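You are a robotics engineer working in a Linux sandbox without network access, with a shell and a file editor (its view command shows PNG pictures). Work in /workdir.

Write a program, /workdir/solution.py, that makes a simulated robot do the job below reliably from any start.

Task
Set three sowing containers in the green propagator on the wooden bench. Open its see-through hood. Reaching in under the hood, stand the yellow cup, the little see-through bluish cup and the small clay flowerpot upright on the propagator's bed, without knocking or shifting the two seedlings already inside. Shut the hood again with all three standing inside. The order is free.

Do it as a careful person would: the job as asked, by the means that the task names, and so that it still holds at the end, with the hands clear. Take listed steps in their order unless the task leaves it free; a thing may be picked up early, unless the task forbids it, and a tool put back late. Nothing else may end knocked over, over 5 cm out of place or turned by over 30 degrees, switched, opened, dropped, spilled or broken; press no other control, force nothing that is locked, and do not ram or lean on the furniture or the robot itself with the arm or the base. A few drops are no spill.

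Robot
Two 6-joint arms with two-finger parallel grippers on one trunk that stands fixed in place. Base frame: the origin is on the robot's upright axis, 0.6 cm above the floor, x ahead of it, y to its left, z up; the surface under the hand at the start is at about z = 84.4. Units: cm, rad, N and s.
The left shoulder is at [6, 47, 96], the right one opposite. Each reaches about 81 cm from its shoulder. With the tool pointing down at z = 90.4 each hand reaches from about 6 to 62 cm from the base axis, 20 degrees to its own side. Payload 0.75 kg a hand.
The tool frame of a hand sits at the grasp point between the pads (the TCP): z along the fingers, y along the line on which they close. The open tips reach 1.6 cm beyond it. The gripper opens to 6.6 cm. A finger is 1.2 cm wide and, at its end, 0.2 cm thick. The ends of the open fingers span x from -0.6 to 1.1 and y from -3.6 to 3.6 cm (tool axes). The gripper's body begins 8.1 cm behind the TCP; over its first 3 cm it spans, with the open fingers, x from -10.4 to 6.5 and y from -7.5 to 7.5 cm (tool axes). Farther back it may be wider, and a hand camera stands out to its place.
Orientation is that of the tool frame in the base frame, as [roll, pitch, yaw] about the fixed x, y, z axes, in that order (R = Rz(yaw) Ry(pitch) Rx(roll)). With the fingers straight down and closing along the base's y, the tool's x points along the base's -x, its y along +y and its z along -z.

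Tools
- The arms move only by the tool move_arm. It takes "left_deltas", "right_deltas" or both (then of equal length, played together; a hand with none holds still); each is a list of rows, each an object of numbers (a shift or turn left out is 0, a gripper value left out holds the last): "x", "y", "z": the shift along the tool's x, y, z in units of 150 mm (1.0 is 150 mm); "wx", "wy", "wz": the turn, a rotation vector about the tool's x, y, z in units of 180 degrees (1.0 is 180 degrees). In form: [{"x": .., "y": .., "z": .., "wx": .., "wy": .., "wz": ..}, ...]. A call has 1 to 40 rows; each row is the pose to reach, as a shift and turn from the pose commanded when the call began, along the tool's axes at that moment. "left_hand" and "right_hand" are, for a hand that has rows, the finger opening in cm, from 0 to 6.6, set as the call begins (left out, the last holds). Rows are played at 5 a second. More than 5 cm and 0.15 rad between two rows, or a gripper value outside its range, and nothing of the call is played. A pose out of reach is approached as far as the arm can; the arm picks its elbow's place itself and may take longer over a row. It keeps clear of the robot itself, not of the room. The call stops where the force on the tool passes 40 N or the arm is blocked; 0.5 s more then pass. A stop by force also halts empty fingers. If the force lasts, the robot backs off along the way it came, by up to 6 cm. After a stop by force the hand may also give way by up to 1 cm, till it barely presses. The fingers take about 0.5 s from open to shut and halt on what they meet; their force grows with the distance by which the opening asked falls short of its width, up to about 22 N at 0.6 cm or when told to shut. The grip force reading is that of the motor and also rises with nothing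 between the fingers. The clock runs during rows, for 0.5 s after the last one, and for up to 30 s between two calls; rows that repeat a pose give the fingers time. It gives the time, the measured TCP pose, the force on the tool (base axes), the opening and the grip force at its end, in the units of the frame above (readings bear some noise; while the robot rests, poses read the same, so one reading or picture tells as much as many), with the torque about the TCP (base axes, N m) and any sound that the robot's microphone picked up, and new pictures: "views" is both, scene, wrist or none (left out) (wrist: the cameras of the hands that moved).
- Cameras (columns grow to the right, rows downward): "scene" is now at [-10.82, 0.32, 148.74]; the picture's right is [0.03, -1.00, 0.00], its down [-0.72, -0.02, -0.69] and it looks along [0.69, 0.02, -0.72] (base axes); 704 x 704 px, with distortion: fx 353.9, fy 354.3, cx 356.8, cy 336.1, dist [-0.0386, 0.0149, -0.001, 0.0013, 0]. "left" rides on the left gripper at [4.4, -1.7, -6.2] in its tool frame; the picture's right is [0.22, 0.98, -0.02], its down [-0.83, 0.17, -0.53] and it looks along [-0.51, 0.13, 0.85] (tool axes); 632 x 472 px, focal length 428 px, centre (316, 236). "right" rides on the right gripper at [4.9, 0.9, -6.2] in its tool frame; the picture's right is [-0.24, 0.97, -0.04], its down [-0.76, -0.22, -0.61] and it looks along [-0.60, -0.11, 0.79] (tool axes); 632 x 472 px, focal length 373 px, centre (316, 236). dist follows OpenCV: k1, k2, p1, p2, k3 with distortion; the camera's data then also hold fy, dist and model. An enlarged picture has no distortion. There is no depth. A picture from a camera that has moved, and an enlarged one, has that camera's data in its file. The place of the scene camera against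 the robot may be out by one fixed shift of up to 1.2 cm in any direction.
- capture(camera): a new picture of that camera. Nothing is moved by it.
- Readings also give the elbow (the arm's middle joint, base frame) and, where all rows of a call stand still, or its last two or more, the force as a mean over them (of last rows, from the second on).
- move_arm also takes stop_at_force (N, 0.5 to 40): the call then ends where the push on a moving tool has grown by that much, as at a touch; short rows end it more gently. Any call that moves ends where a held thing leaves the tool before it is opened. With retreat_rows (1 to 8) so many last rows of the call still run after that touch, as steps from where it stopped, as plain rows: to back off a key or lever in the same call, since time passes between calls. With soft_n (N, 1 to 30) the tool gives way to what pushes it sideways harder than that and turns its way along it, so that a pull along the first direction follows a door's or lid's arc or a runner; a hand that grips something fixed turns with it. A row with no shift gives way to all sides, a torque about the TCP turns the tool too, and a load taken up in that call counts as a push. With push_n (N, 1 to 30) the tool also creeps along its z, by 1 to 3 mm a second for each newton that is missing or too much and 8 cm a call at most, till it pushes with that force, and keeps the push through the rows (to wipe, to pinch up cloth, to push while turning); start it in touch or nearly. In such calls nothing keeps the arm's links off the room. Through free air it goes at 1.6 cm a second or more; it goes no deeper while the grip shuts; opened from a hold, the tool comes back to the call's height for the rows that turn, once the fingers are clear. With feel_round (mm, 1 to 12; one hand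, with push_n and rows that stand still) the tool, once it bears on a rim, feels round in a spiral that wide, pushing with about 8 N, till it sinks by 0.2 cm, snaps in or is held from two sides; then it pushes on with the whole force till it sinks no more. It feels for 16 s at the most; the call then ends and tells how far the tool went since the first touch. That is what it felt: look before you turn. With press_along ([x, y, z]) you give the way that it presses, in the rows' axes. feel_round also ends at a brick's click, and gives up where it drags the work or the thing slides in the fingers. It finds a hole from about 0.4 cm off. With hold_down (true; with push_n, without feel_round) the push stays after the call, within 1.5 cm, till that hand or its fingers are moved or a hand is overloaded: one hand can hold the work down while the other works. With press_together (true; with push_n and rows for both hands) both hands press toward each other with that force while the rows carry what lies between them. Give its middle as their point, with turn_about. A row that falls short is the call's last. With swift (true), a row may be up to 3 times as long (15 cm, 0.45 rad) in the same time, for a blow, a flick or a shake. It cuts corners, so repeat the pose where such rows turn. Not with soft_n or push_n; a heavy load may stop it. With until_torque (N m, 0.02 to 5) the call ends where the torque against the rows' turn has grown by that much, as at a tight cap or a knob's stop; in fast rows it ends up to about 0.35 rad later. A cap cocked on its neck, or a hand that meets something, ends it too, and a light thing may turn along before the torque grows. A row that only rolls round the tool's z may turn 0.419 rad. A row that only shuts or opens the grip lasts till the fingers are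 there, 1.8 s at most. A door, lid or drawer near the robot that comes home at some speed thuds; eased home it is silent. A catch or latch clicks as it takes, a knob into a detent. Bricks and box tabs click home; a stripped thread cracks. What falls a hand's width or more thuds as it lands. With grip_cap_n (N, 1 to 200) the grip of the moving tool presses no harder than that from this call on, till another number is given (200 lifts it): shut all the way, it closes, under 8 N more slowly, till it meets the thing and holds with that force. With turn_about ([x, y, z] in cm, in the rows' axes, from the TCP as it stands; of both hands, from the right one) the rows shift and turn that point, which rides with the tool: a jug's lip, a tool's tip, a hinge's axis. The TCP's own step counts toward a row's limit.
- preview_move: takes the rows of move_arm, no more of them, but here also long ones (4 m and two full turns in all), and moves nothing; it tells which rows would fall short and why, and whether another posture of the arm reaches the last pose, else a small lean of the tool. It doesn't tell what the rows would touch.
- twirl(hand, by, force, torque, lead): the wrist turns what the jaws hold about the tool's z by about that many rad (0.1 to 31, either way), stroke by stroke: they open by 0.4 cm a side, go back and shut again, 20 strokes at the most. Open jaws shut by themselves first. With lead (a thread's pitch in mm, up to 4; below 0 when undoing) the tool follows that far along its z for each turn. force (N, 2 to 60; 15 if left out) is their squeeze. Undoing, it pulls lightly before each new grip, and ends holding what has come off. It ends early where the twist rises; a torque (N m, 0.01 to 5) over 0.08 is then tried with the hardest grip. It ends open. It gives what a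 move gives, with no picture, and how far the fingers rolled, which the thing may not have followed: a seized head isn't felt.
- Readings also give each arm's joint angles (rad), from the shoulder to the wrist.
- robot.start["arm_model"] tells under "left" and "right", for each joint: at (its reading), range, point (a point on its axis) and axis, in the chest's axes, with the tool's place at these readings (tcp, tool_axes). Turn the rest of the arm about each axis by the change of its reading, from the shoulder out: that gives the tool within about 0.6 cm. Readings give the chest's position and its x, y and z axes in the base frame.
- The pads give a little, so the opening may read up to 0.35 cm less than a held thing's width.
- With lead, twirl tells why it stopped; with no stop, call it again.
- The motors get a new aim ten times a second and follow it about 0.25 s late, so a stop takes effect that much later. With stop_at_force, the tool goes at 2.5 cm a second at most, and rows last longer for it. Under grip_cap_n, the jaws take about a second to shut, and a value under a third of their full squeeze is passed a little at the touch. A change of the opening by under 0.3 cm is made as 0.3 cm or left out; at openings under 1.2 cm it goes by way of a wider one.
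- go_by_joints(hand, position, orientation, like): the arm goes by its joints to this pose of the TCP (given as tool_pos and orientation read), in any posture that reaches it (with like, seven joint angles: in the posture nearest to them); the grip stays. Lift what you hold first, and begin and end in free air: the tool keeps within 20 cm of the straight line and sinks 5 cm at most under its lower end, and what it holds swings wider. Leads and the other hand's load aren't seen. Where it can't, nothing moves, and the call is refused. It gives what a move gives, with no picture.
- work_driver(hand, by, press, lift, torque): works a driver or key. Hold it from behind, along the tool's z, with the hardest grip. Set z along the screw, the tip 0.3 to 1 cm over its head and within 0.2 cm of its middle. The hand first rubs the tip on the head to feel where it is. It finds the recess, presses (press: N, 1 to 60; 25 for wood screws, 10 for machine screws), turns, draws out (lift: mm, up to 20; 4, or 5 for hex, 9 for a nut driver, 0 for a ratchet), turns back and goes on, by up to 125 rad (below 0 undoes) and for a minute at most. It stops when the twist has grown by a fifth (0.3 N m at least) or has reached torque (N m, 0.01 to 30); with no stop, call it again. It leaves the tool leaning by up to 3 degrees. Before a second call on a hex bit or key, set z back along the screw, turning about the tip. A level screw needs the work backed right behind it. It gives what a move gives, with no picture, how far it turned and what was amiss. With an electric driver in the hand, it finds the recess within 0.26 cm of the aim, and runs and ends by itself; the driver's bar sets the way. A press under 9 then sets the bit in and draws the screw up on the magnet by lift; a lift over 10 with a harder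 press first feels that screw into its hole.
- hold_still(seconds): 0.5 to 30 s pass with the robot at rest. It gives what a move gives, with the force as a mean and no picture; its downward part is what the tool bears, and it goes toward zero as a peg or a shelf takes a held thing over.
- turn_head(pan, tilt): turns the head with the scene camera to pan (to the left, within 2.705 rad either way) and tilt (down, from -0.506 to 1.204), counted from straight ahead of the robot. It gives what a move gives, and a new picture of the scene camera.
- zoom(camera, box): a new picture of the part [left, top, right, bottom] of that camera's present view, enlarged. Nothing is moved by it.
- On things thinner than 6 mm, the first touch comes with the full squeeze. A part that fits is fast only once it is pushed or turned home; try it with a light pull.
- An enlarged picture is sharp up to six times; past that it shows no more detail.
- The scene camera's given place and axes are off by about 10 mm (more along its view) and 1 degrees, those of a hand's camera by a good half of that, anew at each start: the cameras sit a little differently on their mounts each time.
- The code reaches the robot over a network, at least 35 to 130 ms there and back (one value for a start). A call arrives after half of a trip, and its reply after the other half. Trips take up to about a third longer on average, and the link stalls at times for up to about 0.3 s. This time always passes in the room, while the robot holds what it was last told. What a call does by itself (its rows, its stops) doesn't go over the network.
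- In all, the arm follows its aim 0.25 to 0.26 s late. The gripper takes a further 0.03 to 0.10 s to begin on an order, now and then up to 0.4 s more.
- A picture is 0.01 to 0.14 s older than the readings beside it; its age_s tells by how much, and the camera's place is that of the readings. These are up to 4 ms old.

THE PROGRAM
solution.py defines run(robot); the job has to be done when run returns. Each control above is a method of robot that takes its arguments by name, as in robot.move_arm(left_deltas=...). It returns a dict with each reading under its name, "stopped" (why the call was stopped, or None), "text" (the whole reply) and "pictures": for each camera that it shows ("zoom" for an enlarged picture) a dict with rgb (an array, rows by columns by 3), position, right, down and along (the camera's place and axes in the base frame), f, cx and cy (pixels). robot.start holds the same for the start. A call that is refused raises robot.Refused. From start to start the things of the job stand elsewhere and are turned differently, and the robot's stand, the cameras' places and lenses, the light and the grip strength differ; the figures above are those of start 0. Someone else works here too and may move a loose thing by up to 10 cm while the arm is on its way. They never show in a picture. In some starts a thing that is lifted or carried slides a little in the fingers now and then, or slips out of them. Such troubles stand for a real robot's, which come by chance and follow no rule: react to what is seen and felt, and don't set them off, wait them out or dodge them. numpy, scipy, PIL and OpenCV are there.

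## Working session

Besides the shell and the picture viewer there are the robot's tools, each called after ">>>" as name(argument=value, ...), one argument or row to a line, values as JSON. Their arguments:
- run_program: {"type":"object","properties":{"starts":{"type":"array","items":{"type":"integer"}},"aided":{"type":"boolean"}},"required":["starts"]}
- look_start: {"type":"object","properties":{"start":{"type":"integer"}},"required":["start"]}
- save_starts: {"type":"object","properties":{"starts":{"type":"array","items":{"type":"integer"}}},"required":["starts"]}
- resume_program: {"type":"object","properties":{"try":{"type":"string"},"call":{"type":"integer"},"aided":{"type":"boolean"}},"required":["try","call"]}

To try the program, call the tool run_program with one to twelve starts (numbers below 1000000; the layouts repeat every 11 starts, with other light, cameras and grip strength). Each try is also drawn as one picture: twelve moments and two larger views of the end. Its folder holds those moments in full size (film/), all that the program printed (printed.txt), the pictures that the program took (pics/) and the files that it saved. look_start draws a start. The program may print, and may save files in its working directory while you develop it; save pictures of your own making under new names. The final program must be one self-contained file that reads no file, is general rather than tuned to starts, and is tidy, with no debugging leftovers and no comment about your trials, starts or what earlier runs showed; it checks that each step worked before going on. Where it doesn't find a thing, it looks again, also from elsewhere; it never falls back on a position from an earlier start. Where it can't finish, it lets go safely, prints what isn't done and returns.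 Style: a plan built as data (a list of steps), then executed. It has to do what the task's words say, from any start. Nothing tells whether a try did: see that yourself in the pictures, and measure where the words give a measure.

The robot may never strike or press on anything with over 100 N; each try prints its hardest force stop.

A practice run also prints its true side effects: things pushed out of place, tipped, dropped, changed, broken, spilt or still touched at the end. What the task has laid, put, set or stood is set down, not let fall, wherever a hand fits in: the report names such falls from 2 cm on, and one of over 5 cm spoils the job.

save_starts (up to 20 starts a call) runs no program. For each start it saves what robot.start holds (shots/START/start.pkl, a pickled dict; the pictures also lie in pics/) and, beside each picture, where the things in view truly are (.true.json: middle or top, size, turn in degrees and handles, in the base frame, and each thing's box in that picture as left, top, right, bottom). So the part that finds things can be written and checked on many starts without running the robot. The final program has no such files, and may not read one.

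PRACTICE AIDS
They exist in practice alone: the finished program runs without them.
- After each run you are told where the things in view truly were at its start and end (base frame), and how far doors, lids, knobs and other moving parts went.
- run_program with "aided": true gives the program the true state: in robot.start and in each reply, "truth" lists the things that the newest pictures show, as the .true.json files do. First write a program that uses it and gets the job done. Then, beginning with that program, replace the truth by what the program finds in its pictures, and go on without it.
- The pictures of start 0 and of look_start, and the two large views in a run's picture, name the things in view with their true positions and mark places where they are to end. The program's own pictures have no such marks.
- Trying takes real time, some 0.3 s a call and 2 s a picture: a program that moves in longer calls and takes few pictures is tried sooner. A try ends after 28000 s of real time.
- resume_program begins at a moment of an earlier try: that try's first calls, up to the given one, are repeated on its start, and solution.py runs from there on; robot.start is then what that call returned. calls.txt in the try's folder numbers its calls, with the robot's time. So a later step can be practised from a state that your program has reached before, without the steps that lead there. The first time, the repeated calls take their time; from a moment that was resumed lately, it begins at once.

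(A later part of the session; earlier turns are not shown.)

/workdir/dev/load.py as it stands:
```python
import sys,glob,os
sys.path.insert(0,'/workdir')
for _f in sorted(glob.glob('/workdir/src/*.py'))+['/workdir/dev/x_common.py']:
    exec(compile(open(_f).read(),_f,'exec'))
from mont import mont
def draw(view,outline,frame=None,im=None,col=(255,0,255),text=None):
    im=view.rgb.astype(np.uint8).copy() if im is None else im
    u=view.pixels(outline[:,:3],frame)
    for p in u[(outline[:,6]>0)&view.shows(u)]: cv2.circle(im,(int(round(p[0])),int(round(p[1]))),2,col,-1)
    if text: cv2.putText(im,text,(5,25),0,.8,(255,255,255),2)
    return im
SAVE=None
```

```bash
cd /workdir && cat src/d_arm.py src/e_route.py
```

```text
# --------------------------------------------------------------------------------------
# An arm: where its hand truly is, what it would touch, and how it is moved
# --------------------------------------------------------------------------------------

WIDE_OPEN, EMPTY_WIDTH = 6.6, 0.12
STRAIGHT_WRIST, STRETCHED_ELBOW = 0.17, 0.9
ROW_KEYS, ROW_UNITS = ("x", "y", "z", "wx", "wy", "wz"), np.repeat([15.0, np.pi], 3)

# How far off may be: the shoulder's frame, the joints' zeros and the hand camera's frame.
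ERROR_SPREAD = np.array([1.8, 1.8, 1.5, 0.008, 0.008, 0.02]
                        + [0.004, 0.008, 0.008, 0.07, 0.04, 0.05]
                        + [0.3, 0.3, 0.5, 0.012, 0.012, 0.012])

# By how many degrees a joint stays off its command: at rest, and against its motion,
# each as a constant and as a part for each N m of load.
SAG = np.array([[0, 0.2, 0.04, 0, 0, 0], [0, 0.165, 0.08, 0.64, 0.27, 1.4]])
FRICTION = np.array([[0.15, 0.45, 0.3, 0.13, 0.18, 0.12], [0, 0.085, 0.02, 0, 0.08, 0]])


class Trouble(Exception):
    """A step didn't work out."""


def lag(q, directions=0):
    """How far joints stay off their command after moving in these directions."""
    load = loads(q)
    return np.radians(SAG[0] + SAG[1] * load - directions * (FRICTION[0] + FRICTION[1] * abs(load)))


def paced(path, speed):
    """A path of joint readings cut into rows for a speed, with a soft start and end."""
    steps = motion_of(inverse(links(path[:-1])[2]) @ links(path[1:])[2])
    swing = np.abs(np.diff(path, axis=0)).max(1) * np.where(path[1:, 2] < STRETCHED_ELBOW, 50, 25)
    rows = np.max([length(steps[:, :3]), 35 * length(steps[:, 3:]), swing], 0) / (0.2 * speed)
    rows = np.r_[0, np.cumsum(rows + 1e-6)]
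    count = int(rows[-1]) + 2
    pace = np.minimum(np.minimum(np.arange(count), np.arange(count)[::-1]) / 2 + 0.4, 1)
    times = np.r_[0, np.cumsum(pace)] * rows[-1] / pace.sum()
    return np.stack([np.interp(times, rows, joint) for joint in path.T], -1)


class Arm:
    def __init__(self, robot, side):
        self.robot, self.side, self.reading = robot, side, robot.start
        self.signs = np.array([-SIDES[side], 1, 1, -SIDES[side], 1, -SIDES[side]])
        self.shoulder = shift(*np.add(robot.start["chest position"],
                                      robot.start["arm_model"][side]["point"][1]))
        self.command = self.resting_command()
        self.bracket = (inverse(self.shoulder @ links(self.q)[2])
                        @ camera_frame(robot.start["pictures"][side]))
        self.stand = np.eye(4)  # the robot's base frame in the world
        self.errors, self.doubt = np.zeros(18), np.diag(ERROR_SPREAD ** 2)
        self.sightings = []
        self.directions, self.trim = np.zeros(6, int), np.zeros((3, 6))
        self.opening = WIDE_OPEN
        self.load = None        # the pot that it holds, in the tool's frame
        self.taken = None       # that pot's frame when it was pinched, on its own y axis
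        self.engaged = False    # whether the fingers are round a pot's wall or the handle
        self.wood = None        # the bench's tone in its camera, once it is calibrated
        self.other = None

    @property
    def q(self):
        return np.delete(self.reading[f"{self.side}_joint angles"], 2) * self.signs

    @property
    def width(self):
        return self.reading[f"{self.side}_width"]

    @property
    def held(self):
        """The pot that it holds, in the world."""
        return self.load.at(self.tool() @ self.load.frame)

    def root(self, errors):
        return self.stand @ self.shoulder @ frame_of(errors[:6])

    def tool(self, q=None, errors=None):
        """The tool's true frame in the world at joint readings q."""
        q, errors = self.q if q is None else q, self.errors if errors is None else errors
        return self.root(errors) @ links(q + errors[6:12])[2]

    def camera(self, q=None, errors=None):
        errors = self.errors if errors is None else errors
        return self.tool(q, errors) @ self.bracket @ frame_of(errors[12:])

    def joints(self, tool):
        """The joint readings at which the tool truly has this frame in the world."""
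        return joints_for(inverse(self.root(self.errors)) @ tool) - self.errors[6:12]

    def calibrate(self):
        """Estimates the errors from sightings: joints, camera frame and its information."""
        prior = np.diag(ERROR_SPREAD ** -2)
        for _ in range(6):
            normal, pull = prior.copy(), -prior @ self.errors
            for q, frame, information in self.sightings:
                miss, slope = slopes(lambda e: motion_of(inverse(frame) @ self.camera(q, e)),
                                     self.errors, 1e-6)
                weighted = slope.T @ information / np.sqrt(1 + miss @ information @ miss / 12)
                normal, pull = normal + weighted @ slope, pull - weighted @ miss
            self.doubt = inverse(normal)
            self.errors = self.errors + self.doubt @ pull

    def balls(self, q, opening):
        """Centres and radii of balls that cover the hand, and then the rest of the arm."""
        finger = FINGER_BALLS + [0, opening / 2, 0, 0]
        lens = np.r_[place(self.bracket, [0, 0, -1.2]), 1.6]
        hand = np.vstack([finger, finger * [1, -1, 1, 1], lens, BODY_BALLS])
        elbow, wrist, tool = links(q + self.errors[6:12])
        shares = np.linspace(0, 1, 8)[:, None]
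        centres = np.concatenate([spread_over(tool, hand[:, :3]),
                                  wrist[:, None] + (elbow - wrist)[:, None] * shares,
                                  elbow[:, None] * shares[:-1:2]], 1)
        return place(self.root(self.errors), centres), np.r_[hand[:, 3], [4] * 8, 0, 4, 4, 4]

    def part_gaps(self, q, scene, opening):
        """For a stack of joint readings, the clearances of the fingertips and of all else."""
        result = np.full((len(q), 2), -9.0)
        usable = in_range(q)
        if not usable.any():
            return result
        centres, radii = self.balls(q[usable], opening)
        gaps = np.minimum(scene.thing_distance(centres), scene.support_distance(centres))
        other = self.other.balls(self.other.q[None], 0)[0][0]
        for start, end, radius in ((0, -12, 11), (-12, -5, 6), (-5, -4, 6)):
            gaps = np.minimum(gaps, rod_distance(centres, other[start], other[end]) - radius)
        gaps = np.stack([(gaps - radii)[:, part].min(1) for part in (radii < 0.8, radii > 0.8)], -1)

        hand, (wrist, elbow, shoulder) = centres[:, :-15], (centres[:, [i]] for i in (-12, -5, -4))
        ahead, aside, _ = np.moveaxis(local(self.stand, hand), -1, 0)
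        own = np.min([rod_distance(hand, shoulder - [0, 0, 12], shoulder) - 8,
                      rod_distance(hand, shoulder, elbow) - 4,
                      rod_distance(hand, elbow, wrist) - 4.5,
                      np.maximum(ahead + 8, np.abs(aside) - 58)], 0) - radii[:-15]
        cramped = (own.min(1) < 0) | (length((wrist - shoulder)[:, 0, :2]) < 6)
        result[usable] = np.where(cramped[:, None], -9.0, gaps)
        return result

    def clearance(self, q, scene, opening):
        return self.part_gaps(q, scene, opening).min(1)

    def gaps(self, q, scene):
        """Columns of its parts' clearances, and of its load's from things and the ground."""
        gaps = self.part_gaps(q, scene, self.opening)
        if not self.load:
            return gaps
        wall = spread_over(self.tool(np.nan_to_num(q)) @ self.load.frame, self.load.rings())
        return np.c_[gaps, scene.thing_distance(wall).min(1),
                     0.8 * scene.support_distance(wall).min(1)]

    def resting_command(self):
        """The frame that the robot takes as commanded at the start and after a stop."""
        return self.shoulder @ links(self.q - np.radians(SAG[1]) * loads(self.q))[2]

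    def commands_along(self, path):
        """Tool frames, in the robot's frame, that lead joint readings by sag and friction."""
        leads = []
        for move, q in zip(np.diff(path, axis=0), path[1:]):
            self.directions = np.where(np.abs(move) > 3e-4, np.sign(move).astype(int),
                                       self.directions)
            leads.append(self.trim[self.directions, range(6)] - lag(q, self.directions))
        DEBUG('lead', self, leads[-1])
        aims = self.shoulder @ links(path[1:] + leads)[2]
        commands = []
        for before, after in zip([self.command, *aims], aims):
            motion = motion_of(inverse(before) @ after)
            parts = int(max(length(motion[:3]) / 4.8, length(motion[3:]) / 0.14)) + 1
            commands += [before @ frame_of(motion * (k + 1) / parts) for k in range(parts)]
        return np.array(commands + commands[-1:])

    def play(self, commands):
        """Sends tool frames, in the robot's frame, as rows; returns what stopped them, if any."""
        for part in np.array_split(commands, -(-len(commands) // 40)):
            rows = [dict(zip(ROW_KEYS, map(float, motion / ROW_UNITS)))
                    for motion in motion_of(inverse(self.command) @ part)]
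            self.reading = self.other.reading = self.robot.move_arm(
                **{f"{self.side}_deltas": rows, f"{self.side}_hand": self.opening})
            self.command = part[-1]
            if self.reading["stopped"]:
                DEBUG('STOPPED', self.reading["stopped"], self.reading["text"])
                for arm in (self, self.other):
                    arm.command = arm.resting_command()
                break
        return self.reading["stopped"]

    def follow(self, path, speed=15.0, free=True):
        """Goes along joint readings at about this many cm a second; tells whether it got through.

        The friction in a stretched arm can read as a force, so it goes on after a stop there.
        What is left over after a move through free air trims the next one.
        """
        start = self.q
        for _ in range(5):
            path = paced(np.vstack([self.q, path]), speed)
            stop = self.play(self.commands_along(path))
            DEBUG('follow', self, path, None, free and not stop)
            if not (stop and "force" in stop and self.q[2] < STRETCHED_ELBOW):
                break
            path = path[np.argmin(length(path - self.q)):]
        if free and stop:
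            raise Trouble(f"the {self.side} arm {stop.split(';')[0]}")
        if free:
            self.trim *= 0.5 if np.abs(path[-1] - start).max() > 0.4 else 1
            self.trim[self.directions, range(6)] += 0.7 * np.clip(path[-1] - self.q, -0.01, 0.01)
            self.trim = np.clip(self.trim, -0.02, 0.02)
        return not stop

    def settle(self, tool, tolerance=0.15):
        """Closes the last millimetres to a frame in the world."""
        trim = self.trim.copy()
        for attempt in range(5):
            if length((tool - self.tool())[:3, 3]) < tolerance + 0.04 * attempt:
                return
            self.slide(tool)
        self.trim = trim
        DEBUG('unsettled', (tool - self.tool())[:3, 3], self.q, self.reading[self.side + '_wrist_force'])
        if length((tool - self.tool())[:3, 3]) > 0.9:
            raise Trouble(f"the {self.side} hand doesn't get where it should")

    def line(self, start, end):
        """Joint readings along a straight line between two tool frames."""
        motion = motion_of(inverse(start) @ end)
        count = 2 + int(max(length(motion[:3]) / 0.7, length(motion[3:]) / 0.03))
        return self.joints(start @ frame_of(np.linspace(0, 1, count)[:, None] * motion))

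    def slide(self, tool, speed=5.0, free=True):
        """Moves the tool straight to a frame in the world."""
        path = self.line(self.tool(), tool)
        if not in_range(path, -0.05).all() or np.abs(np.diff(path, axis=0)).max() > 0.5:
            raise Trouble(f"the {self.side} arm can't go straight on")
        return self.follow(path[1:], speed, free)

    def grip(self, opening, rows=5):
        self.opening = opening
        if all(self.play(np.array([self.command] * rows)) for _ in range(3)):
            raise Trouble(f"the {self.side} fingers were halted")

    def view(self, coarse=False):
        """A new picture of the hand's camera, with the fingers left out."""
        picture = self.robot.capture(camera=self.side)["pictures"][self.side]
        view = View(halved(picture) if coarse else picture, self.camera())
        self.hide_fingers(view)
        return view

    def hide_fingers(self, view):
        for side in (1, -1):
            corners = (FINGER_HULL + [0, self.width / 2, 0]) * [1, side, 1]
            view.hide_hull(place(self.tool(), corners), view.size[X] // 52)
        if self.load:
            wall = place(self.load.frame, self.load.rings((0.6, 1), 24))
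            view.uncover_hull(place(self.tool(), wall[wall[:, X] > 1.8]))


# --------------------------------------------------------------------------------------
# Routes through free air
# --------------------------------------------------------------------------------------

JOINT_WEIGHTS = np.array([1.0, 1.0, 0.8, 0.35, 0.45, 0.25])
BENT_WRIST = 0.3
RAISED = np.array([0, -0.6, 1.35, 0, 1.9, 0])
RANDOM = np.random.default_rng(1)


def joint_line(start, end):
    return np.linspace(start, end, 2 + int(np.abs(end - start).max() / 0.025))


def is_smooth(path):
    """Whether joint readings follow each other closely, with the wrist bent throughout."""
    return bool((np.abs(np.diff(path, axis=0)) < 0.25).all()
                and (np.abs(path[:, 4]) > STRAIGHT_WRIST).all())


def drawn_back(tools, back, up=0.0):
    """Tool frames moved level against the way they point, and up."""
    offsets = [0, 0, up] - back * unit(tools[..., :3, Z] * [1, 1, 0])
    return shift(*np.moveaxis(offsets, -1, 0)) @ tools


def shortest_route(nodes, costs, passage):
    """The cheapest chain of passages from node 0 to node 1, trying them only as needed."""
    costs, tried = np.array(costs), {}
    for _ in range(500):
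        before = csgraph.dijkstra(costs, indices=0, return_predecessors=True)[1]
        if before[1] < 0:
            break
        chain = [1]
        while chain[0]:
            chain.insert(0, before[chain[0]])
        hops = list(zip(chain, chain[1:]))
        for a, b in sorted(hops, key=min):
            if (a, b) not in tried:
                tried[a, b] = passage(nodes[a], nodes[b])
            if tried[a, b] is None:
                costs[a, b] = costs[b, a] = np.inf
                costs[:, [node for node in (a, b) if node > 1]] *= 1.1
                break
        else:
            return np.vstack([tried[hop] for hop in hops])
    return None


def clearance_test(arm, ends, scene, margin, slack):
    """A test of joint readings for a margin that shrinks to what a route's ends have.

    The slack, from 0 to 1, lets it shrink more, and farther from the ends.
    """
    at_ends = np.maximum(arm.gaps(ends, scene), -0.5)
    least = np.minimum(at_ends - 0.25, margin + (0.6 - margin) * np.sqrt(slack))

    def is_clear(q):
        away = np.abs((q[:, None] - ends) * JOINT_WEIGHTS).max(-1)
        needed = (least + 5 * np.maximum(away - 0.4 * slack, 0)[..., None]).min(1)
        clear = arm.gaps(q, scene) >= np.minimum(needed, margin * (1 - slack / 2))
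        return clear.all(1) | (away.min(1) < 0.01)

    return is_clear


def free_route(arm, goal, scene, margin, slack):
    """Joint readings that lead to a goal clear of everything, or None."""
    start, _ = ends = np.array([arm.q, goal])
    is_clear = clearance_test(arm, ends, scene, margin, slack)

    def passage(a, b):
        path = joint_line(a, b)
        return path if is_clear(path).all() else None

    count = 400
    nodes = start + (goal - start) * np.clip(RANDOM.uniform(-0.3, 1.3, (count, 1)), 0, 1)
    nodes[:, 1:3] += RANDOM.uniform(0, 1, (count, 1)) ** 2 * (RAISED[1:3] - nodes[:, 1:3])
    nodes += RANDOM.uniform(0.1, 1, (count, 1)) * RANDOM.normal([0, -0.3, 0, 0, 0, 0], 0.4,
                                                                (count, 6))
    folded = [np.r_[end[0], RAISED[1:5], end[5]] for end in ends]
    nearby = [arm.joints(drawn_back(arm.tool(end), back, up))
              for end in ends for back, up in ((0, 8), (6, 6), (5, 0.5), (10, 3))]
    nodes = np.vstack([folded, nearby, nodes])
    nodes = np.vstack([ends, nodes[is_clear(nodes) & (nodes[:, 4] > BENT_WRIST)][:70]])
    costs = length((nodes[:, None] - nodes) * JOINT_WEIGHTS) + 0.1
    return shortest_route(nodes, costs, passage)


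def level_route(arm, goal, scene, margin, slack):
    """A route on which the held pot stays upright, and low over the bench, or None."""
    ends = np.array([arm.q, goal])
    is_clear = clearance_test(arm, ends, scene, margin, slack)

    def passage(a, b):
        path = np.vstack([a, arm.line(arm.tool(a), arm.tool(b))[1:-1], b])
        return path if is_smooth(path) and is_clear(path).all() else None

    def nodes_round(shares, scatter, swing, wanted, ahead=None):
        """Clear nodes scattered round points of the straight way."""
        count = len(shares)
        feet = first[:3, 3] + (last - first)[:3, 3] * shares[:, None]
        feet[:, X] = feet[:, X] if ahead is None else ahead
        feet[:, :2] += RANDOM.normal(0, scatter, (count, 2))
        feet[:, Z] = RANDOM.choice([first[Z, 3], last[Z, 3]], count) + RANDOM.choice(rises, count)
        heading = RANDOM.normal(motion_of(inverse(last) @ first)[5] * (1 - shares), swing)
        frames = shift(*feet.T) @ turn(Z, heading) @ shift(*-last[:3, 3]) @ last
        nodes = arm.joints(frames @ inverse(arm.load.frame))
        return nodes[(nodes[:, 4] > BENT_WRIST) & is_clear(nodes)][:wanted]

    first, last = arm.tool(ends) @ arm.load.frame
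    along, rises = RANDOM.uniform(0, 1, 500), [0, 0.7, 1.4, 1.4, 1 + 5 * slack, 1 + 9 * slack]
    nodes = np.vstack([ends, nodes_round(0 * along, 3, 0.3, 20), nodes_round(along, 7, 0.5, 40),
                       nodes_round(along ** 0.5, 2.5, 0.4, 40, BASE_LOW[X] - 1),
                       nodes_round(along ** 0, 3.5, 0.15, 30)])
    feet = (arm.tool(nodes) @ arm.load.frame)[:, :3, 3]
    height = scene.support_distance(feet) + 5 * np.maximum(BASE_LOW[X] - 4 - feet[:, X], 0)
    costs = (length(feet[:, None] - feet) * (1 + 0.1 * (height[:, None] + height))
             + 10 * length((nodes[:, None] - nodes) * JOINT_WEIGHTS) + 2)
    return shortest_route(nodes, costs, passage)


def travel(arm, route, scene, speed):
    """Follows a route, more slowly where it passes close to something."""
    gaps = ndimage.minimum_filter1d(arm.gaps(route, scene).min(1), 7)
    arm.follow(route, np.clip(5 * gaps, 4, speed))


def go(arm, goal, scene, margin=3.0):
    """Takes the arm to joint readings through free air."""
    if np.abs(goal - arm.q).max() < 0.04:
        return None
    for slack in (0, 0.3, 0.6, 1, 1):
        route = free_route(arm, goal, scene, margin, slack)
        if route is not None:
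            DEBUG('narrow route', slack) if slack else 0
            return travel(arm, route, scene, 22.0)
    raise Trouble(f"there is no free way for the {arm.side} arm")
```

```bash
cd /workdir && cat src/i_survey.py src/j_choose.py
```

```text
# --------------------------------------------------------------------------------------
# Steps that look: what is known about the job, and how it is found out
# --------------------------------------------------------------------------------------

PARKED = np.array([1.75, 0.15, 1.3, 0, 1.7, 0])


class Job:
    """The robot, and all that it has found out."""

    def __init__(self, robot):
        self.robot = robot
        self.arms = left, right = Arm(robot, "left"), Arm(robot, "right")
        left.other, right.other = right, left
        self.head = Head(robot, self.arms)
        self.scene, self.surveyed = None, False
        self.views = []         # of the bench, before anything was moved
        self.trying = ()        # the grasp to shun if the step at hand fails
        self.confirmed = set()  # the containers that a hand has seen stand on the bed

    @property
    def ready_arms(self):
        return [arm for arm in self.arms if arm.wood is not None]

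    def note(self, **changes):
        self.scene = replace(self.scene, **changes)

    def shun_grasp(self):
        if self.trying:
            self.note(awkward=self.scene.awkward + self.trying)
        self.trying = ()


def parking_joints(arm):
    return PARKED * [SIDES[arm.side], 1, 1, 1, 1, 1]


def swing_arms_aside(job):
    """Raises the arms and swings them out of the head's view, away from the bench."""
    for arm in job.arms:
        parked = parking_joints(arm)
        stops = [arm.q, RAISED, np.r_[parked[0], RAISED[1:]], parked]
        if np.abs(arm.q - parked).max() > 0.1:
            arm.follow(np.vstack([joint_line(a, b) for a, b in zip(stops, stops[1:])]), 20.0)


def park(job, *arms):
    for arm in arms:
        if np.abs(arm.q - parking_joints(arm)).max() > 0.1:
            go(arm, parking_joints(arm), job.scene, 4.0)


def locate_propagator(job):
    scene = Scene(find_propagator(job.head))
    for y in (-60, -20):
        job.head.aim(np.array([0, y, 0]))
        job.views.append(job.head.view_of(job.head.picture))
    job.scene = replace(scene, clutter=map_clutter(job.views, scene))


def calibrate_arms(job):
    """Calibrates both arms, and finds the seedlings in the same pictures."""
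    looks = []
    for arm in job.arms:
        views = calibrate(arm, job.scene)
        DEBUG('calibrated', arm.side, arm.errors, len(arm.sightings))
        park(job, arm)
        tones = [wood_tone(view, job.scene.hood_angle) for view in views]
        tones = [tone for tone in tones if tone is not None]
        arm.wood = np.median(tones, 0) if tones else None
        looks += views
    if not job.ready_arms:
        raise Trouble("the hands' cameras don't make out the propagator")
    job.views += looks
    nearest = sorted(looks, key=lambda view: length(view.eye))[:8]
    job.note(seedlings=seedlings_in(nearest + [job.head.close_view(np.array([0, 0, 8]), 24)]))
    DEBUG('seedlings', [(p.foot, round(p.radius, 2)) for p in job.scene.seedlings])


def overlook(job, point):
    """A view of a point on the bench from the nearer hand, or None if it can't get one."""
    for arm in sorted(job.ready_arms, key=lambda arm: length(arm.root(arm.errors)[:3, 3] - point)):
        poses = viewing_poses(arm, job.scene, point, (-np.pi, np.pi), (0.7, 1.25), (26, 40))
        eyes = arm.camera(poses)[:, :3, 3]
        sight = point + (eyes - point) * np.linspace(0.1, 0.6, 6)[:, None, None]
        behind_hood = box_distance(local(hood_frame(job.scene.hood_angle), sight),
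                                   HOOD_LOW, HOOD_HIGH).min(0, initial=9) < 2
        costs = (behind_hood - unit(eyes - point)[:, Z]
                 + 0.1 * length((poses - arm.q) * JOINT_WEIGHTS))
        if len(poses):
            park(job, arm.other)
            go(arm, poses[np.argmin(costs)], job.scene, 5.0)
            arm.grip(WIDE_OPEN, 2)
            return arm.view()
    return None


def search_points(job, kind):
    """Where a container was last seen, if at all, and the points at which to look for it."""
    known = [pot for pot in job.scene.containers.values() if pot.kind == kind]
    return known, [pot.foot for pot in known] + [np.array([5.0, y, 0.0]) for y in (-30, -60, 0)]


def search_by_head(job, kind):
    """Yields what the head takes for a container, each with how sure that is."""
    known, points = search_points(job, kind)
    for point in points:
        job.head.aim(point)
        view = job.head.view_of(job.head.picture)
        wood = wood_tone(view, job.scene.hood_angle)
        for guess in [] if wood is None else known + container_guesses(view, kind, wood):
            close = job.head.close_view(guess.middle, 11)
            yield examine(without_nearer_pots(close, guess, job.scene), guess, wood)


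def search_by_hands(job, kind):
    """Yields what the hands' cameras take for a container, each with how sure that is."""
    known, points = search_points(job, kind)
    for point in points:
        view = overlook(job, point)
        wood = view and wood_tone(view, job.scene.hood_angle)
        for guess in [] if wood is None else known + container_guesses(view, kind, wood):
            yield examine(without_nearer_pots(view, guess, job.scene), guess, wood)


def find_container(job, kind):
    """Looks where it was last seen, then all over, then from the hands."""
    most, best = 0.0, None
    for search, enough in ((search_by_head, (SURE + LIKELY) / 2), (search_by_hands, LIKELY)):
        for sureness, pot in search(job, kind):
            DEBUG('examined', pot, round(sureness, 2))
            most, best = (sureness, pot) if sureness > most else (most, best)
            if most > SURE:
                break
        park(job, *job.arms)
        if most > enough:
            job.scene = job.scene.with_pot(best)
            return
    raise Trouble(f"the {kind.name} is nowhere to be seen")


def seems_gone(job, pot):
    """Whether the head has a clear view of a container's place, and doesn't see it there."""
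    view = without_nearer_pots(job.head.close_view(pot.middle, 11), pot, job.scene)
    found, fit = fit_pot(view, pot, pot_spread(0.5))
    DEBUG('still there', found, round(fit.support, 2), round(fit.visible, 2), length(found.foot - pot.foot).round(2))
    return fit.visible > 0.45 and (fit.support < 0.42 or length(found.foot - pot.foot) > 1.8)


def look_for_container(job, kind):
    """Finds a container, unless it is still where it was seen to stand on the bed."""
    if kind not in job.confirmed or seems_gone(job, job.scene.containers[kind]):
        job.confirmed.discard(kind)
        find_container(job, kind)


def check_containers(job, kinds=CONTAINERS):
    """Makes sure that these containers are still where they were last seen."""
    pots = [job.scene.containers[kind] for kind in kinds]
    job.head.aim(np.mean([pot.foot for pot in pots], 0))
    for pot in pots:
        if seems_gone(job, pot):
            park(job, *job.arms)
            find_container(job, pot.kind)
            found = job.scene.containers[pot.kind]
            if length(found.foot - pot.foot) > 1.8 or is_set(found) != is_set(pot):
                raise Trouble(f"the {pot.kind.name} has moved")


def look_round_containers(job):
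    """Finds out how much room there is round the containers."""
    views = [overlook(job, pot.middle) for pot in
             sorted(job.scene.containers.values(), key=lambda pot: pot.foot[Y])]
    job.views += [view for view in views if view]
    job.note(clutter=map_clutter(job.views, job.scene))
    DEBUG('clutter', job.scene)
    job.surveyed = True
    park(job, *job.arms)


def look_at_hood(job):
    job.head.aim(np.array([0, -10, 5]))
    job.note(hood_angle=measure_hood(job.head))
    DEBUG('hood', round(np.degrees(job.scene.hood_angle), 1))


# --------------------------------------------------------------------------------------
# Choosing grips and places. A container is pinched by its wall, one finger inside, with
# the hand leaning back so that it passes under the open hood.
# --------------------------------------------------------------------------------------

PINCH_OPENING, BACK_OFF, LIFT = 3.0, 3.5, 1.4
FINGER_TIP = np.array([0.25, 0.0, 1.6])
TIP_HALF_WIDTH, FINGER_TAPER = 0.55, 0.3
HEADINGS = np.radians(np.arange(-180, 180, 15))
PINCHES = list(itertools.product((1, -1), np.radians([15, 25, 33, 41, 49, 58]), (0, np.pi)))
STOPOVER_COST, AWKWARD_COST, LOW_CAMERA_COST = 7.0, 8.0, 1.0


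@dataclass
class Move:
    """A way to take a pot and stand it on a spot."""
    cost: float
    spot: np.ndarray
    arm: Arm = None
    grasp: np.ndarray = None  # the tool's frame in the pot's
    stopover: object = None   # a move that has to bring the pot within reach first


def pinch_depth(pot, lean):
    """How far below the rim a leaning fingertip fits, with the finger clear of the wall."""
    chord = 1.2 * (pot.radius - pot.kind.wall) - 2 * TIP_HALF_WIDTH * np.cos(lean)
    return np.clip(chord / np.tan(lean + FINGER_TAPER) - TIP_HALF_WIDTH * np.sin(lean), 0.6, 2.2)


def pinch_frame(pot, side, lean, roll):
    """The tool's frame, in the pot's, with the fingers on either side of the wall."""
    depth = pinch_depth(pot, lean)
    ahead = 0.3 * min((depth + TIP_HALF_WIDTH * np.sin(lean)) * np.tan(lean + FINGER_TAPER),
                      pot.radius)
    z0, r0, z1, r1 = pot.kind.profile[-1]
    taper = np.arctan2((r1 - r0) * pot.radius, (z1 - z0) * pot.height)
    return (shift(0, side * (pot.radius - pot.kind.wall / 2 - 0.1), pot.height)
            @ turn(X, -side * taper) @ shift(ahead, 0, -depth) @ turn(Y, np.pi - lean)
            @ turn(Z, roll) @ shift(*-FINGER_TIP))


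def tightness(gap):
    """What a narrow gap costs."""
    return np.where(gap > 0.5, 7 / np.clip(gap, 0.5, 5) ** 2, np.inf)


def posture_cost(q):
    """What it costs to come near a straight wrist, a stretched elbow or a joint's end."""
    spare = np.minimum(q - JOINT_RANGE[:, 0], JOINT_RANGE[:, 1] - q).min(-1)
    spare = np.minimum(spare - 0.04, q[..., 4] - BENT_WRIST)
    stretch = 28 * np.maximum(STRETCHED_ELBOW - 0.05 - q[..., 2], 0)
    return np.where(spare > 0, 40 * np.maximum(0.25 - spare, 0) ** 2 + stretch, np.inf)


def holding_cost(arm, tools, scene):
    """What it costs to have the hand at tool frames, lifted and backed off; and the joints."""
    flat = tools.reshape(-1, 4, 4)
    costs = np.zeros(len(flat))
    for tool in scene.awkward:
        costs += AWKWARD_COST * ((length(flat[:, :3, 3] - tool[:3, 3]) < 3)
                                 & ((flat * tool)[:, :3, :3].sum((1, 2)) > 2.8))
    clear = flat @ shift(z=-BACK_OFF)
    for frames in (flat, shift(z=LIFT) @ flat, clear, drawn_back(clear, 3, 0.5)):
        left = np.isfinite(costs)
        q = arm.joints(frames[left])
        costs[left] = np.maximum(costs[left], posture_cost(q)
                                 + tightness(arm.clearance(q, scene, PINCH_OPENING)))
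    return costs.reshape(tools.shape[:-2]), np.nan_to_num(arm.joints(tools))


def turning_cost(start, end):
    """What a carry costs; the wrist can't roll past its end with the pot upright."""
    change = end - start
    roll = np.maximum(np.abs(change[..., 3] + change[..., 5]), np.abs(change[..., 3]))
    return np.where(roll < 2.8, 0.5 * length(change * JOINT_WEIGHTS) + 0.1 * roll ** 3, np.inf)


def weakness(pot):
    """What it costs to rely on each of the pinches."""
    _, leans, rolls = np.array(PINCHES).T[..., None]
    return (2 * (2.2 - pinch_depth(pot, leans)) ** 2 + LOW_CAMERA_COST * (rolls == 0)
            + (110 if pot.kind.heavy else 60) * np.maximum(leans - 0.87, 0))


def ways_to_take(arm, frame, grasps, scene):
    """The costs and joints for grasps of a pot, and the grasps: turned a bit if all are hard."""
    ways = []
    for nudge in np.radians([0, 5, -5]):
        nudged = turn(Z, nudge) @ grasps
        ways.append((*holding_cost(arm, frame @ nudged, scene), nudged))
        if ways[0][0].min() < 2:
            break
    best = np.argmin([costs for costs, _, _ in ways], 0)
    return [np.array(values)[(best, *np.indices(best.shape))] for values in zip(*ways)]


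def moves_to(arms, pot, spots, scene, stopovers=()):
    """For each spot, the best move of a pot to it: straight, or by way of a stopover."""
    scene = scene.without(pot.kind)
    grasps = turn(Z, HEADINGS) @ np.array([pinch_frame(pot, *pinch) for pinch in PINCHES])[:, None]
    risks = weakness(pot) * np.where(spots[:, Z, None, None] > 0, 1, 0.3)
    moves = [Move(np.inf, spot) for spot in spots]
    for arm in arms:
        leaving = None
        for stopover in (None, *stopovers):
            start = shift(*stopover.spot) if stopover else pot.frame
            taking, here, taken = ways_to_take(arm, start, grasps, scene)
            taking += STOPOVER_COST + stopover.cost if stopover else 0
            if not np.isfinite(taking).any():
                continue
            if leaving is None:
                leaving, there = holding_cost(arm, shift(*spots.T)[:, None, None] @ grasps, scene)
            for index in np.flatnonzero(np.isfinite(leaving).any((1, 2))):
                carrying = turning_cost(here[:, None], there[index, :, :, None])
                costs = taking + risks[index] + (leaving[index, :, :, None] + carrying).min(1)
                best = np.unravel_index(np.argmin(costs), costs.shape)
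                if costs[best] < moves[index].cost:
                    moves[index] = Move(costs[best], spots[index], arm, taken[best], stopover)
    return moves


def stopovers_at(arms, pot, spots, scene):
    """The moves that can stand a pot on these spots of the bench for the time being."""
    spots = np.reshape(spots, (-1, 3))
    spots = spots[gap_to_pots(pot, spots, scene) > 3]
    return [move for move in moves_to(arms, pot, spots, scene) if move.arm]


def handy_stopovers(arms, pot, now, then):
    """For each arm, the move that stands the pot now where that arm takes it best then."""
    spots = grid(np.arange(-14, 12, 4), np.arange(-65, 50, 4), [0])
    moves = stopovers_at(arms, pot, spots[(now.clutter.room(spots) > pot.radius + 2.5)
                                          & (base_distance(spots) > pot.radius + 3)], now)
    spots = np.reshape([move.spot for move in moves], (-1, 3))
    grasps = np.array([pinch_frame(pot, *pinch) for pinch in PINCHES if pinch[1] > 0.5])
    tools = shift(*spots.T)[:, None, None] @ turn(Z, HEADINGS) @ grasps[:, None]
    found = []
    for arm in arms:
        taking = holding_cost(arm, tools, then.without(pot.kind))[0].min(2)
        costs = (np.minimum(taking, 20).mean(1) + taking.min(1) + 0.05 * length(spots)
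                 + [move.cost for move in moves])
        if np.isfinite(costs).any():
            found.append(moves[np.argmin(costs)])
    return found


def rescue_move(arms, pot, opened):
    """The move that fetches a pot forward while the hood is shut, if the open one bars it."""
    def cheapest(now):
        return min(handy_stopovers(arms, pot, now, opened), key=lambda move: move.cost,
                   default=Move(np.inf, None))

    if pot.middle[X] < 0 or not 0 < base_distance(pot.middle * [1, 1, 0]) < 25:
        return None
    move = cheapest(replace(opened, hood_angle=0.0))
    barred = cheapest(opened.without(*CONTAINERS)).cost > move.cost + STOPOVER_COST
    return move if barred else None


def gap_to_hood(pot, spots):
    """How near the swinging hood comes to the pot on each spot."""
    wall = spots[:, None] + pot.rings(count=16)
    return np.min([hood_distance(wall, a).min(1) for a in np.linspace(0, HOOD_OPEN, 25)], 0)


def gap_to_pots(pot, spots, scene):
    """How near the seedlings and the other containers are to the pot on each spot."""
    return np.min([np.full(len(spots), 99.0)]
                  + [length((spots - other.middle)[:, :2]) - pot.radius - other.radius
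                     - np.sin(other.tilt) * other.height / 4 for other in scene.others(pot)], 0)


def is_set(pot):
    """Whether a pot stands upright on the bed, where the hood can be shut over it."""
    return (pot.tilt < 0.15 and abs(pot.foot[Z] - BED_HEIGHT) < 1
            and (np.abs(pot.foot[:2]) + pot.foot_radius < BED_HALF + 0.3).all()
            and gap_to_hood(pot, pot.foot[None])[0] > 0.3)


def narrowness(pot, spots, scene):
    """What it costs to have a pot stand on each spot of the bed."""
    return (tightness(gap_to_hood(pot, spots) - 0.2)
            + tightness(gap_to_pots(pot, spots, scene) - 0.3))


def bed_spots(pot, scene):
    spots = grid(np.r_[-7.4:-4:0.8, -3:7:1.5], np.arange(-15.6, 15.7, 1.2), [BED_HEIGHT])
    return spots[np.isfinite(narrowness(pot, spots, scene))]


def is_open_to_front(pot, spot, scene):
    """Whether a pot fits between the others on its way from the bed's front to a spot."""
    xs, ys = np.arange(-22, 8, 0.5), np.arange(-17, 17.1, 0.5)
    places = grid(xs, ys, [BED_HEIGHT])
    lanes, _ = ndimage.label((gap_to_pots(pot, places, scene) > 0.7).reshape(len(xs), len(ys)))
    lane = lanes.flat[np.argmin(length(places - spot))]
    return lane > 0 and lane in lanes[0]


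def arrangements(pots, choices, scene):
    """One move of its choices for each pot, with their cost: the best unlike sets first."""
    shapes = np.where(np.eye(len(pots)), -1, 1)
    spots = [np.reshape([move.spot for move in moves], (*shape, 3))
             for moves, shape in zip(choices, shapes)]
    total = sum(np.reshape(narrowness(pot, these.reshape(-1, 3), scene)
                           + [move.cost for move in moves], shape)
                for pot, these, moves, shape in zip(pots, spots, choices, shapes))
    for (a, here), (b, there) in itertools.combinations(zip(pots, spots), 2):
        total = total + tightness(length(here - there) - a.radius - b.radius - 0.2)
    while np.isfinite(total).any():
        best = np.unravel_index(np.argmin(total), total.shape)
        moves = [moves[index] for moves, index in zip(choices, best)]
        yield total[best], moves
        total[sum(length(these - move.spot) for these, move in zip(spots, moves)) < 6] = np.inf


def best_order(arms, pots, spots, scene, stops):
    """The cost of the best order for pots with given spots, and their moves in that order."""
    def worked_out(order):
        state = scene
        for done, index in enumerate(order):
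            pot, spot = pots[index], spots[index]
            key = index, frozenset(order[:done])
            if key not in known:
                stopovers = stopovers_at(arms, pot, stops[index], state)
                known[key], = moves_to(arms, pot, spot[None], state, stopovers)
                known[key].cost += 0 if is_open_to_front(pot, spot, state) else 50
            yield pot, known[key]
            state = state.with_pot(pot.at(shift(*spot)))

    def cost(moves):
        return sum(move.cost + 0.02 * rank * move.spot[X] for rank, (_, move) in enumerate(moves))

    known = {}
    best = min((list(worked_out(order)) for order in itertools.permutations(range(len(pots)))),
               key=cost)
    return cost(best), best


def choose_moves(arms, pots, scene):
    """The pots in the best order, each with its move to the bed."""
    emptied, choices, stops = scene.without(*[pot.kind for pot in pots]), [], []
    for pot in pots:
        stopovers = [move for now in (scene, emptied)
                     for move in handy_stopovers(arms, pot, now, now)]
        stops.append(np.unique([move.spot for move in stopovers], axis=0))
        moves = moves_to(arms, pot, bed_spots(pot, scene), emptied, stopovers)
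        choices.append([move for move in moves if move.arm])
        if not choices[-1]:
            raise Trouble(f"the {pot.kind.name} can't be brought to a free place on the bed")
    best, lowest = None, np.inf
    for rough_cost, moves in itertools.islice(arrangements(pots, choices, scene), 16):
        if rough_cost > lowest - 1:
            break
        cost, ordered = best_order(arms, pots, [move.spot for move in moves], scene, stops)
        cost += rough_cost - sum(move.cost for move in moves)
        DEBUG('arrangement', round(rough_cost, 1), round(cost, 1))
        if cost < lowest:
            best, lowest = ordered, cost
    if best is None:
        raise Trouble("the containers don't all fit where the hands reach")
    return best
```

```bash
cd /workdir && cat dev/held.py dev/ready.py dev/x_common.py sim2.sh; ls dev
```

```text
from g1 import *
import json
from PIL import Image
def cases(part=None):
    C=[c for f in sorted(glob.glob('runs/*/held.pkl')) for c in pickle.load(open(f,'rb')) if c['looks']]
    return list(enumerate(C))
def prepare(c):
    sc,arms=setup(c['n']); a=[a for a in arms if a.side==c['side']][0]; a.errors=c['errors']; a.wood=c['wood']
    def setq(q): a.reading=dict(a.reading); a.reading[a.side+'_joint angles']=np.insert(q*a.signs,2,0); a.reading[a.side+'_width']=c['width']
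    setq(c['qgrip']); pot=Pot(CONTAINERS[c['pot'][0]],*c['pot'][1:])
    def look(l):
        setq(l['q']); p=json.load(open(l['file'][:-3]+'json')); p['rgb']=np.array(Image.open(l['file']).convert('RGB'))
        a.robot.capture=lambda camera:{'pictures':{camera:p}}; return p
    return a,pot,look
def evaluate(args):
    (i,c),take,check,show=args
    a,pot,look=prepare(c); take(a,pot); out=[]; ims=[]
    for l in c['looks']:
        look(l); check(a); h=a.held; out.append(np.r_[i,l['true']-h.middle,np.degrees(h.tilt),l['tilt'],l['old']])
        if show: v=a.view(); ims.append(draw(v,h.outline(v.eye),text='%d %s t%.0f/%.0f'%(i,(l['true']-h.middle).round(1),np.degrees(h.tilt),l['tilt'])))
    return out,ims
def report(take,check,only=None,verbose=True):
    from multiprocessing import Pool
    with Pool(2) as P: R=P.map(evaluate,[(c,take,check,only) for c in cases() if not only or c[0] in only],1)
    E=np.array([r for o,_ in R for r in o]); 
    if only: mont([im for _,ims in R for im in ims][:12],'pics/m.png',4,330)
    print('new p50/90/100 xy',np.percentile(length(E[:,1:3]),[50,90,100]),'z',np.percentile(abs(E[:,3]),[50,90,100]),'tilt',np.percentile(abs(E[:,4]-E[:,5]),[50,90,100]),'| old',np.percentile(length(E[:,6:8]),[50,90,100]),np.percentile(abs(E[:,8]),[50,90,100]))
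    if verbose: print(' '.join('%d:%s%.0f/%.0f'%(e[0],e[1:4].round(1),e[4],e[5]) for e in E if length(e[1:4])>1.05 or abs(e[4]-e[5])>5))
def take0(a,pot):
    p=local(pot.frame,a.tool()[:3,3]); a.taken=inverse(a.tool())@pot.frame@turn(Z,np.arctan2(-p[X],p[Y])); a.load=pot.at(a.taken)
def nothing(a): pass
if __name__=='__main__':
    report(take0,check_load,eval(sys.argv[1]) if sys.argv[1:] else None)
from held import *
import load as L
C=[c for f in sorted(glob.glob('runs/*/ready.pkl')) for c in pickle.load(open(f,'rb'))]
def f(i):
    c=C[i]; a,pot,look=prepare(c); l=c['looks'][0]; look(l); rng=np.random.default_rng(i); o=[]; S=[]
    L.DEBUG=lambda n,*r:S.append(r[1]*r[2]) if n=='from hand' else 0
    for k in range(4):
        g=pot.at(shift(*(l['true']-pot.middle)+rng.normal(0,.45,3)*[1,1,0])@pot.frame); p=LOOK(a,g)
        o.append(l['true']-p.middle if p else np.full(3,9.))
    o=np.array(o); m=np.median(o,0)
    return np.r_[i,c['n'],c['pot'][0],length(o-m).max(),m,min(S),max(S),l['old']]
LOOK=lambda a,g:L.look_at_pot(a,g) if hasattr(L,'look_at_pot') else look_from_hand(a,[g],pot_spread(.6,.2))
from multiprocessing import Pool
with Pool(2) as P: R=np.array(P.map(f,range(len(C)),1))
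print(len(R),'scatter',np.percentile(R[:,3],[50,90,100]),'err',np.percentile(length(R[:,4:6]),[50,90,100]),'old',np.percentile(length(R[:,9:11]),[50,90,100]),'sure',np.percentile(R[:,7],[0,5,50]))
print(R[(R[:,3]>.4)|(R[:,7]<.5)|(length(R[:,4:6])>.7)&(R[:,1]!=16)])
import pickle, time
np.set_printoptions(suppress=True,linewidth=200,precision=2)
def truth_frame(h):
    d=np.array(h['pivot'])-h['handles'][0]; return shift(*h['pivot'])@turn(Z,np.arctan2(d[1],d[0]))@shift(-12.8,0,-6)
TNAME={'yellow cup':'yellow drinking cup','bluish cup':'dosing cup','clay flowerpot':'small clay flowerpot'}
def truth_pot(t,kind,F):
    c=local(F,t['centre']); return Pot(kind,shift(c[0],c[1],c[2]-t['size'][2]/2),t['size'][0]/2,t['size'][2])
def truth_scene(T):
    F=truth_frame(T['propagator hood'])
    H=np.zeros(Clutter.SHAPE[:2]); G=Clutter.centres(); g=G[:,:,0,:2]
    H[(g[...,0]>30)&(g[...,1]<-37)]=25; H[(g[...,0]>28)&(g[...,1]>-19)]=20
    s=local(F,T['pressure sprayer']['centre']) if 'pressure sprayer' in T else np.array([17,-81,0])
    H[length(g-s[:2])<11]=30
    return Scene(np.radians(T['propagator hood']['now']),{k:truth_pot(T[TNAME[k.name]],k,F) for k in CONTAINERS},tuple(truth_pot(T[n+' seedling'],SEEDLING,F) for n in ('basil','mint')),Clutter(G[...,2]<H[...,None],(H==0)&(g[...,0]>-21)&(g[...,1]<-21))),inverse(F)
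_dbg=[0]
def LOG(*a):
    if SAVE is None: return
    with open(SAVE+'debug.txt','a') as f: print(' '.join(map(str,a)).replace('array','').replace('np.float64',''),file=f)
TRUTH={}; T0=time.time()
def vs_truth(pot):
    t=TRUTH.get(TNAME[pot.kind.name]); s='%s mid %s tilt %.0f'%(pot.kind.name[:6],pot.middle,np.degrees(pot.tilt))
    if t is None or 'F' not in TRUTH: return s
    return s+' | true-est %s tilt %s dr %.2f%s'%(local(TRUTH['F'],t['centre'])-pot.middle,t.get('tilt',0),t['size'][0]/2-pot.radius,'' if t['n']==TRUTH['n'] else ' (old)')
def clutter_image(c,sc):
    H=np.where(c.filled.any(2),(c.filled*np.arange(1,33)).max(2)*1.5,0); L=np.where(c.filled.any(2),c.filled.argmax(2)*1.5,0)
    im=np.dstack([H*5,L*10,c.bare*120]).clip(0,255).astype(np.uint8); im=cv2.resize(im,None,fx=5,fy=5,interpolation=0)
    P=lambda p:(int((p[1]+150)/1.5*5+2),int((p[0]+30)/1.5*5+2))
    cv2.rectangle(im,P((-13,-21)),P((13,21)),(255,255,255),1)
    for p in list(sc.containers.values())+list(sc.seedlings): cv2.circle(im,P(p.foot),int(p.radius/1.5*5),(255,255,255),1)
    return im[::-1,::-1].copy()
class Spy:
    def __init__(s,r):
        s.r=r; s.start=r.start; s.Refused=r.Refused; TRUTH['n']=0; s.note(r.start,'start')
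        if 'propagator hood' in TRUTH: TRUTH['F']=truth_frame(TRUTH['propagator hood'])
    def note(s,reply,what):
        TRUTH['n']+=1; TRUTH['time']=reply.get('time',TRUTH.get('time'))
        for t in reply.get('truth') or []:
            o=TRUTH.get(t['name']); job=TRUTH.get('job')
            if o and 'centre' in t and 'hood' not in t['name'] and length(np.subtract(o['centre'],t['centre']))>.25 and job and not any(a.load and TNAME[a.load.kind.name]==t['name'] for a in job.arms):
                LOG('  !! call',TRUTH['n']-1,what,t['name'],'moved',local(TRUTH['F'],o['centre']),'->',local(TRUTH['F'],t['centre']),t.get('tilt',''),'tools',*[a.tool()[:3,3] for a in job.arms])
            TRUTH[t['name']]=dict(t,n=TRUTH['n'])
    def __getattr__(s,k):
        def f(**kw): reply=getattr(s.r,k)(**kw); s.note(reply,k); return reply
        return f
_run=run
def run(robot): _run(Spy(robot)); LOG('END',TRUTH['time'],round(time.time()-T0))
def DEBUG(name,view=None,outline=None,frame=None,fit=None,*rest):
    if view is Ellipsis or SAVE is None: return
    if name=='lead': view.lead=outline; return
    if name=='follow':
        a=view; frame=a.lead
        with open(SAVE+'follow.txt','a') as f: print(TRUTH['n']-1,SIDES[a.side],int(fit),len(outline),*np.round(np.r_[outline[0],outline[-1],a.q,frame,a.directions,a.trim[a.directions,range(6)],(a.tool(outline[-1])-a.tool())[:3,3],a.reading[a.side+'_wrist_force']],4),file=f)
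        return
    if name=='STEP' and view=='shut the hood':
        job=outline; wood=wood_tone(job.head.view_of(job.head.picture),job.scene.hood_angle)
        for p in job.scene.containers.values():
            if wood is not None and is_set(p):
                s,f=examine(without_nearer_pots(job.head.close_view(p.middle,11),p,job.scene),p,wood); LOG('  # on bed',vs_truth(f),round(s,2))
    if name=='STEP': TRUTH['job']=outline; LOG('STEP',view,'| call',TRUTH['n']-1,'t',TRUTH['time'],'real',round(time.time()-T0)); return
    if name=='hood': outline=TRUTH.get('propagator hood',{}).get('now')
    if name=='seedlings' and 'F' in TRUTH: outline=[local(TRUTH['F'],TRUTH[n+' seedling']['centre'])[:2] for n in ('basil','mint') if n+' seedling' in TRUTH]
    if isinstance(view,Scene): cv2.imwrite(SAVE+'clutter.png',clutter_image(view.clutter,view)[...,::-1]); return
    if isinstance(view,Pot): view=vs_truth(view)
    if not isinstance(view,View): LOG('  #',name,*[x for x in (view,outline,frame,fit)+rest if x is not None]); return
    _dbg[0]+=1
    txt='%s %.2f %.2f'%(name,fit.support,fit.visible) if fit else name
    LOG('  #%03d'%_dbg[0],txt,fit.values if fit else '',*rest)
    if SAVE:
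        im=(255*(view.rgb/255)**.75).astype(np.uint8)
        if outline is not None:
            u=view.pixels(outline[:,:3],frame)
            for p in u[(outline[:,6]>0)&view.shows(u)]: cv2.circle(im,(int(round(p[0])),int(round(p[1]))),2,(255,0,255),-1)
        cv2.putText(im,'%03d '%_dbg[0]+txt,(5,25),0,.8,(255,255,255),2)
        cv2.imwrite(SAVE+'d%03d_%s.jpg'%(_dbg[0],name.replace(' ','_')),im[...,::-1])
SAVE='./'
def desc(m):
    if m.arm is None: return 'NONE'
    return '%s %.1f %s lean %.0f flip %d'%(m.arm.side[0],m.cost,m.spot[:2],np.degrees(np.arccos(-m.grasp[2,2])),m.grasp[2,0]>0)+(' via ('+desc(m.stopover)+')' if m.stopover else '')
ATTEMPTS=6
#!/bin/bash
export OMP_NUM_THREADS=1 OPENBLAS_NUM_THREADS=1
cd /workdir; (timeout ${T:-560} python3 -u dev/sim.py $1 > /tmp/a.txt 2>&1 & timeout ${T:-560} python3 -u dev/sim.py $2 > /tmp/b.txt 2>&1; wait); cat /tmp/a.txt /tmp/b.txt | sed 's/array//g' | cut -c1-220
c1.py
cal6.pkl
cal8.pkl
cal9.pkl
cal_truth.pkl
core0.py
e1.py
e2.py
e3.py
ed.py
exp1.py
exp2.py
f1.py
f2.py
f3.py
f4.py
f5.py
f6.py
fing6.pkl
fing8.pkl
fing9.pkl
g1.py
g2.py
g3.py
g4.py
g5.py
g6.py
g7.py
h1.py
h2.py
h3.py
h4.py
h5.py
h6.py
h7.py
held.py
held2.py
held3.py
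k1.py
k10.py
k11.py
k2.py
k3.py
k4.py
k5.py
k6.py
k7.py
k8.py
k9.py
load.py
mk_held.py
old
ready.py
rep.py
sim.py
v1.py
v2.py
x_common.py
x_drop.py
```

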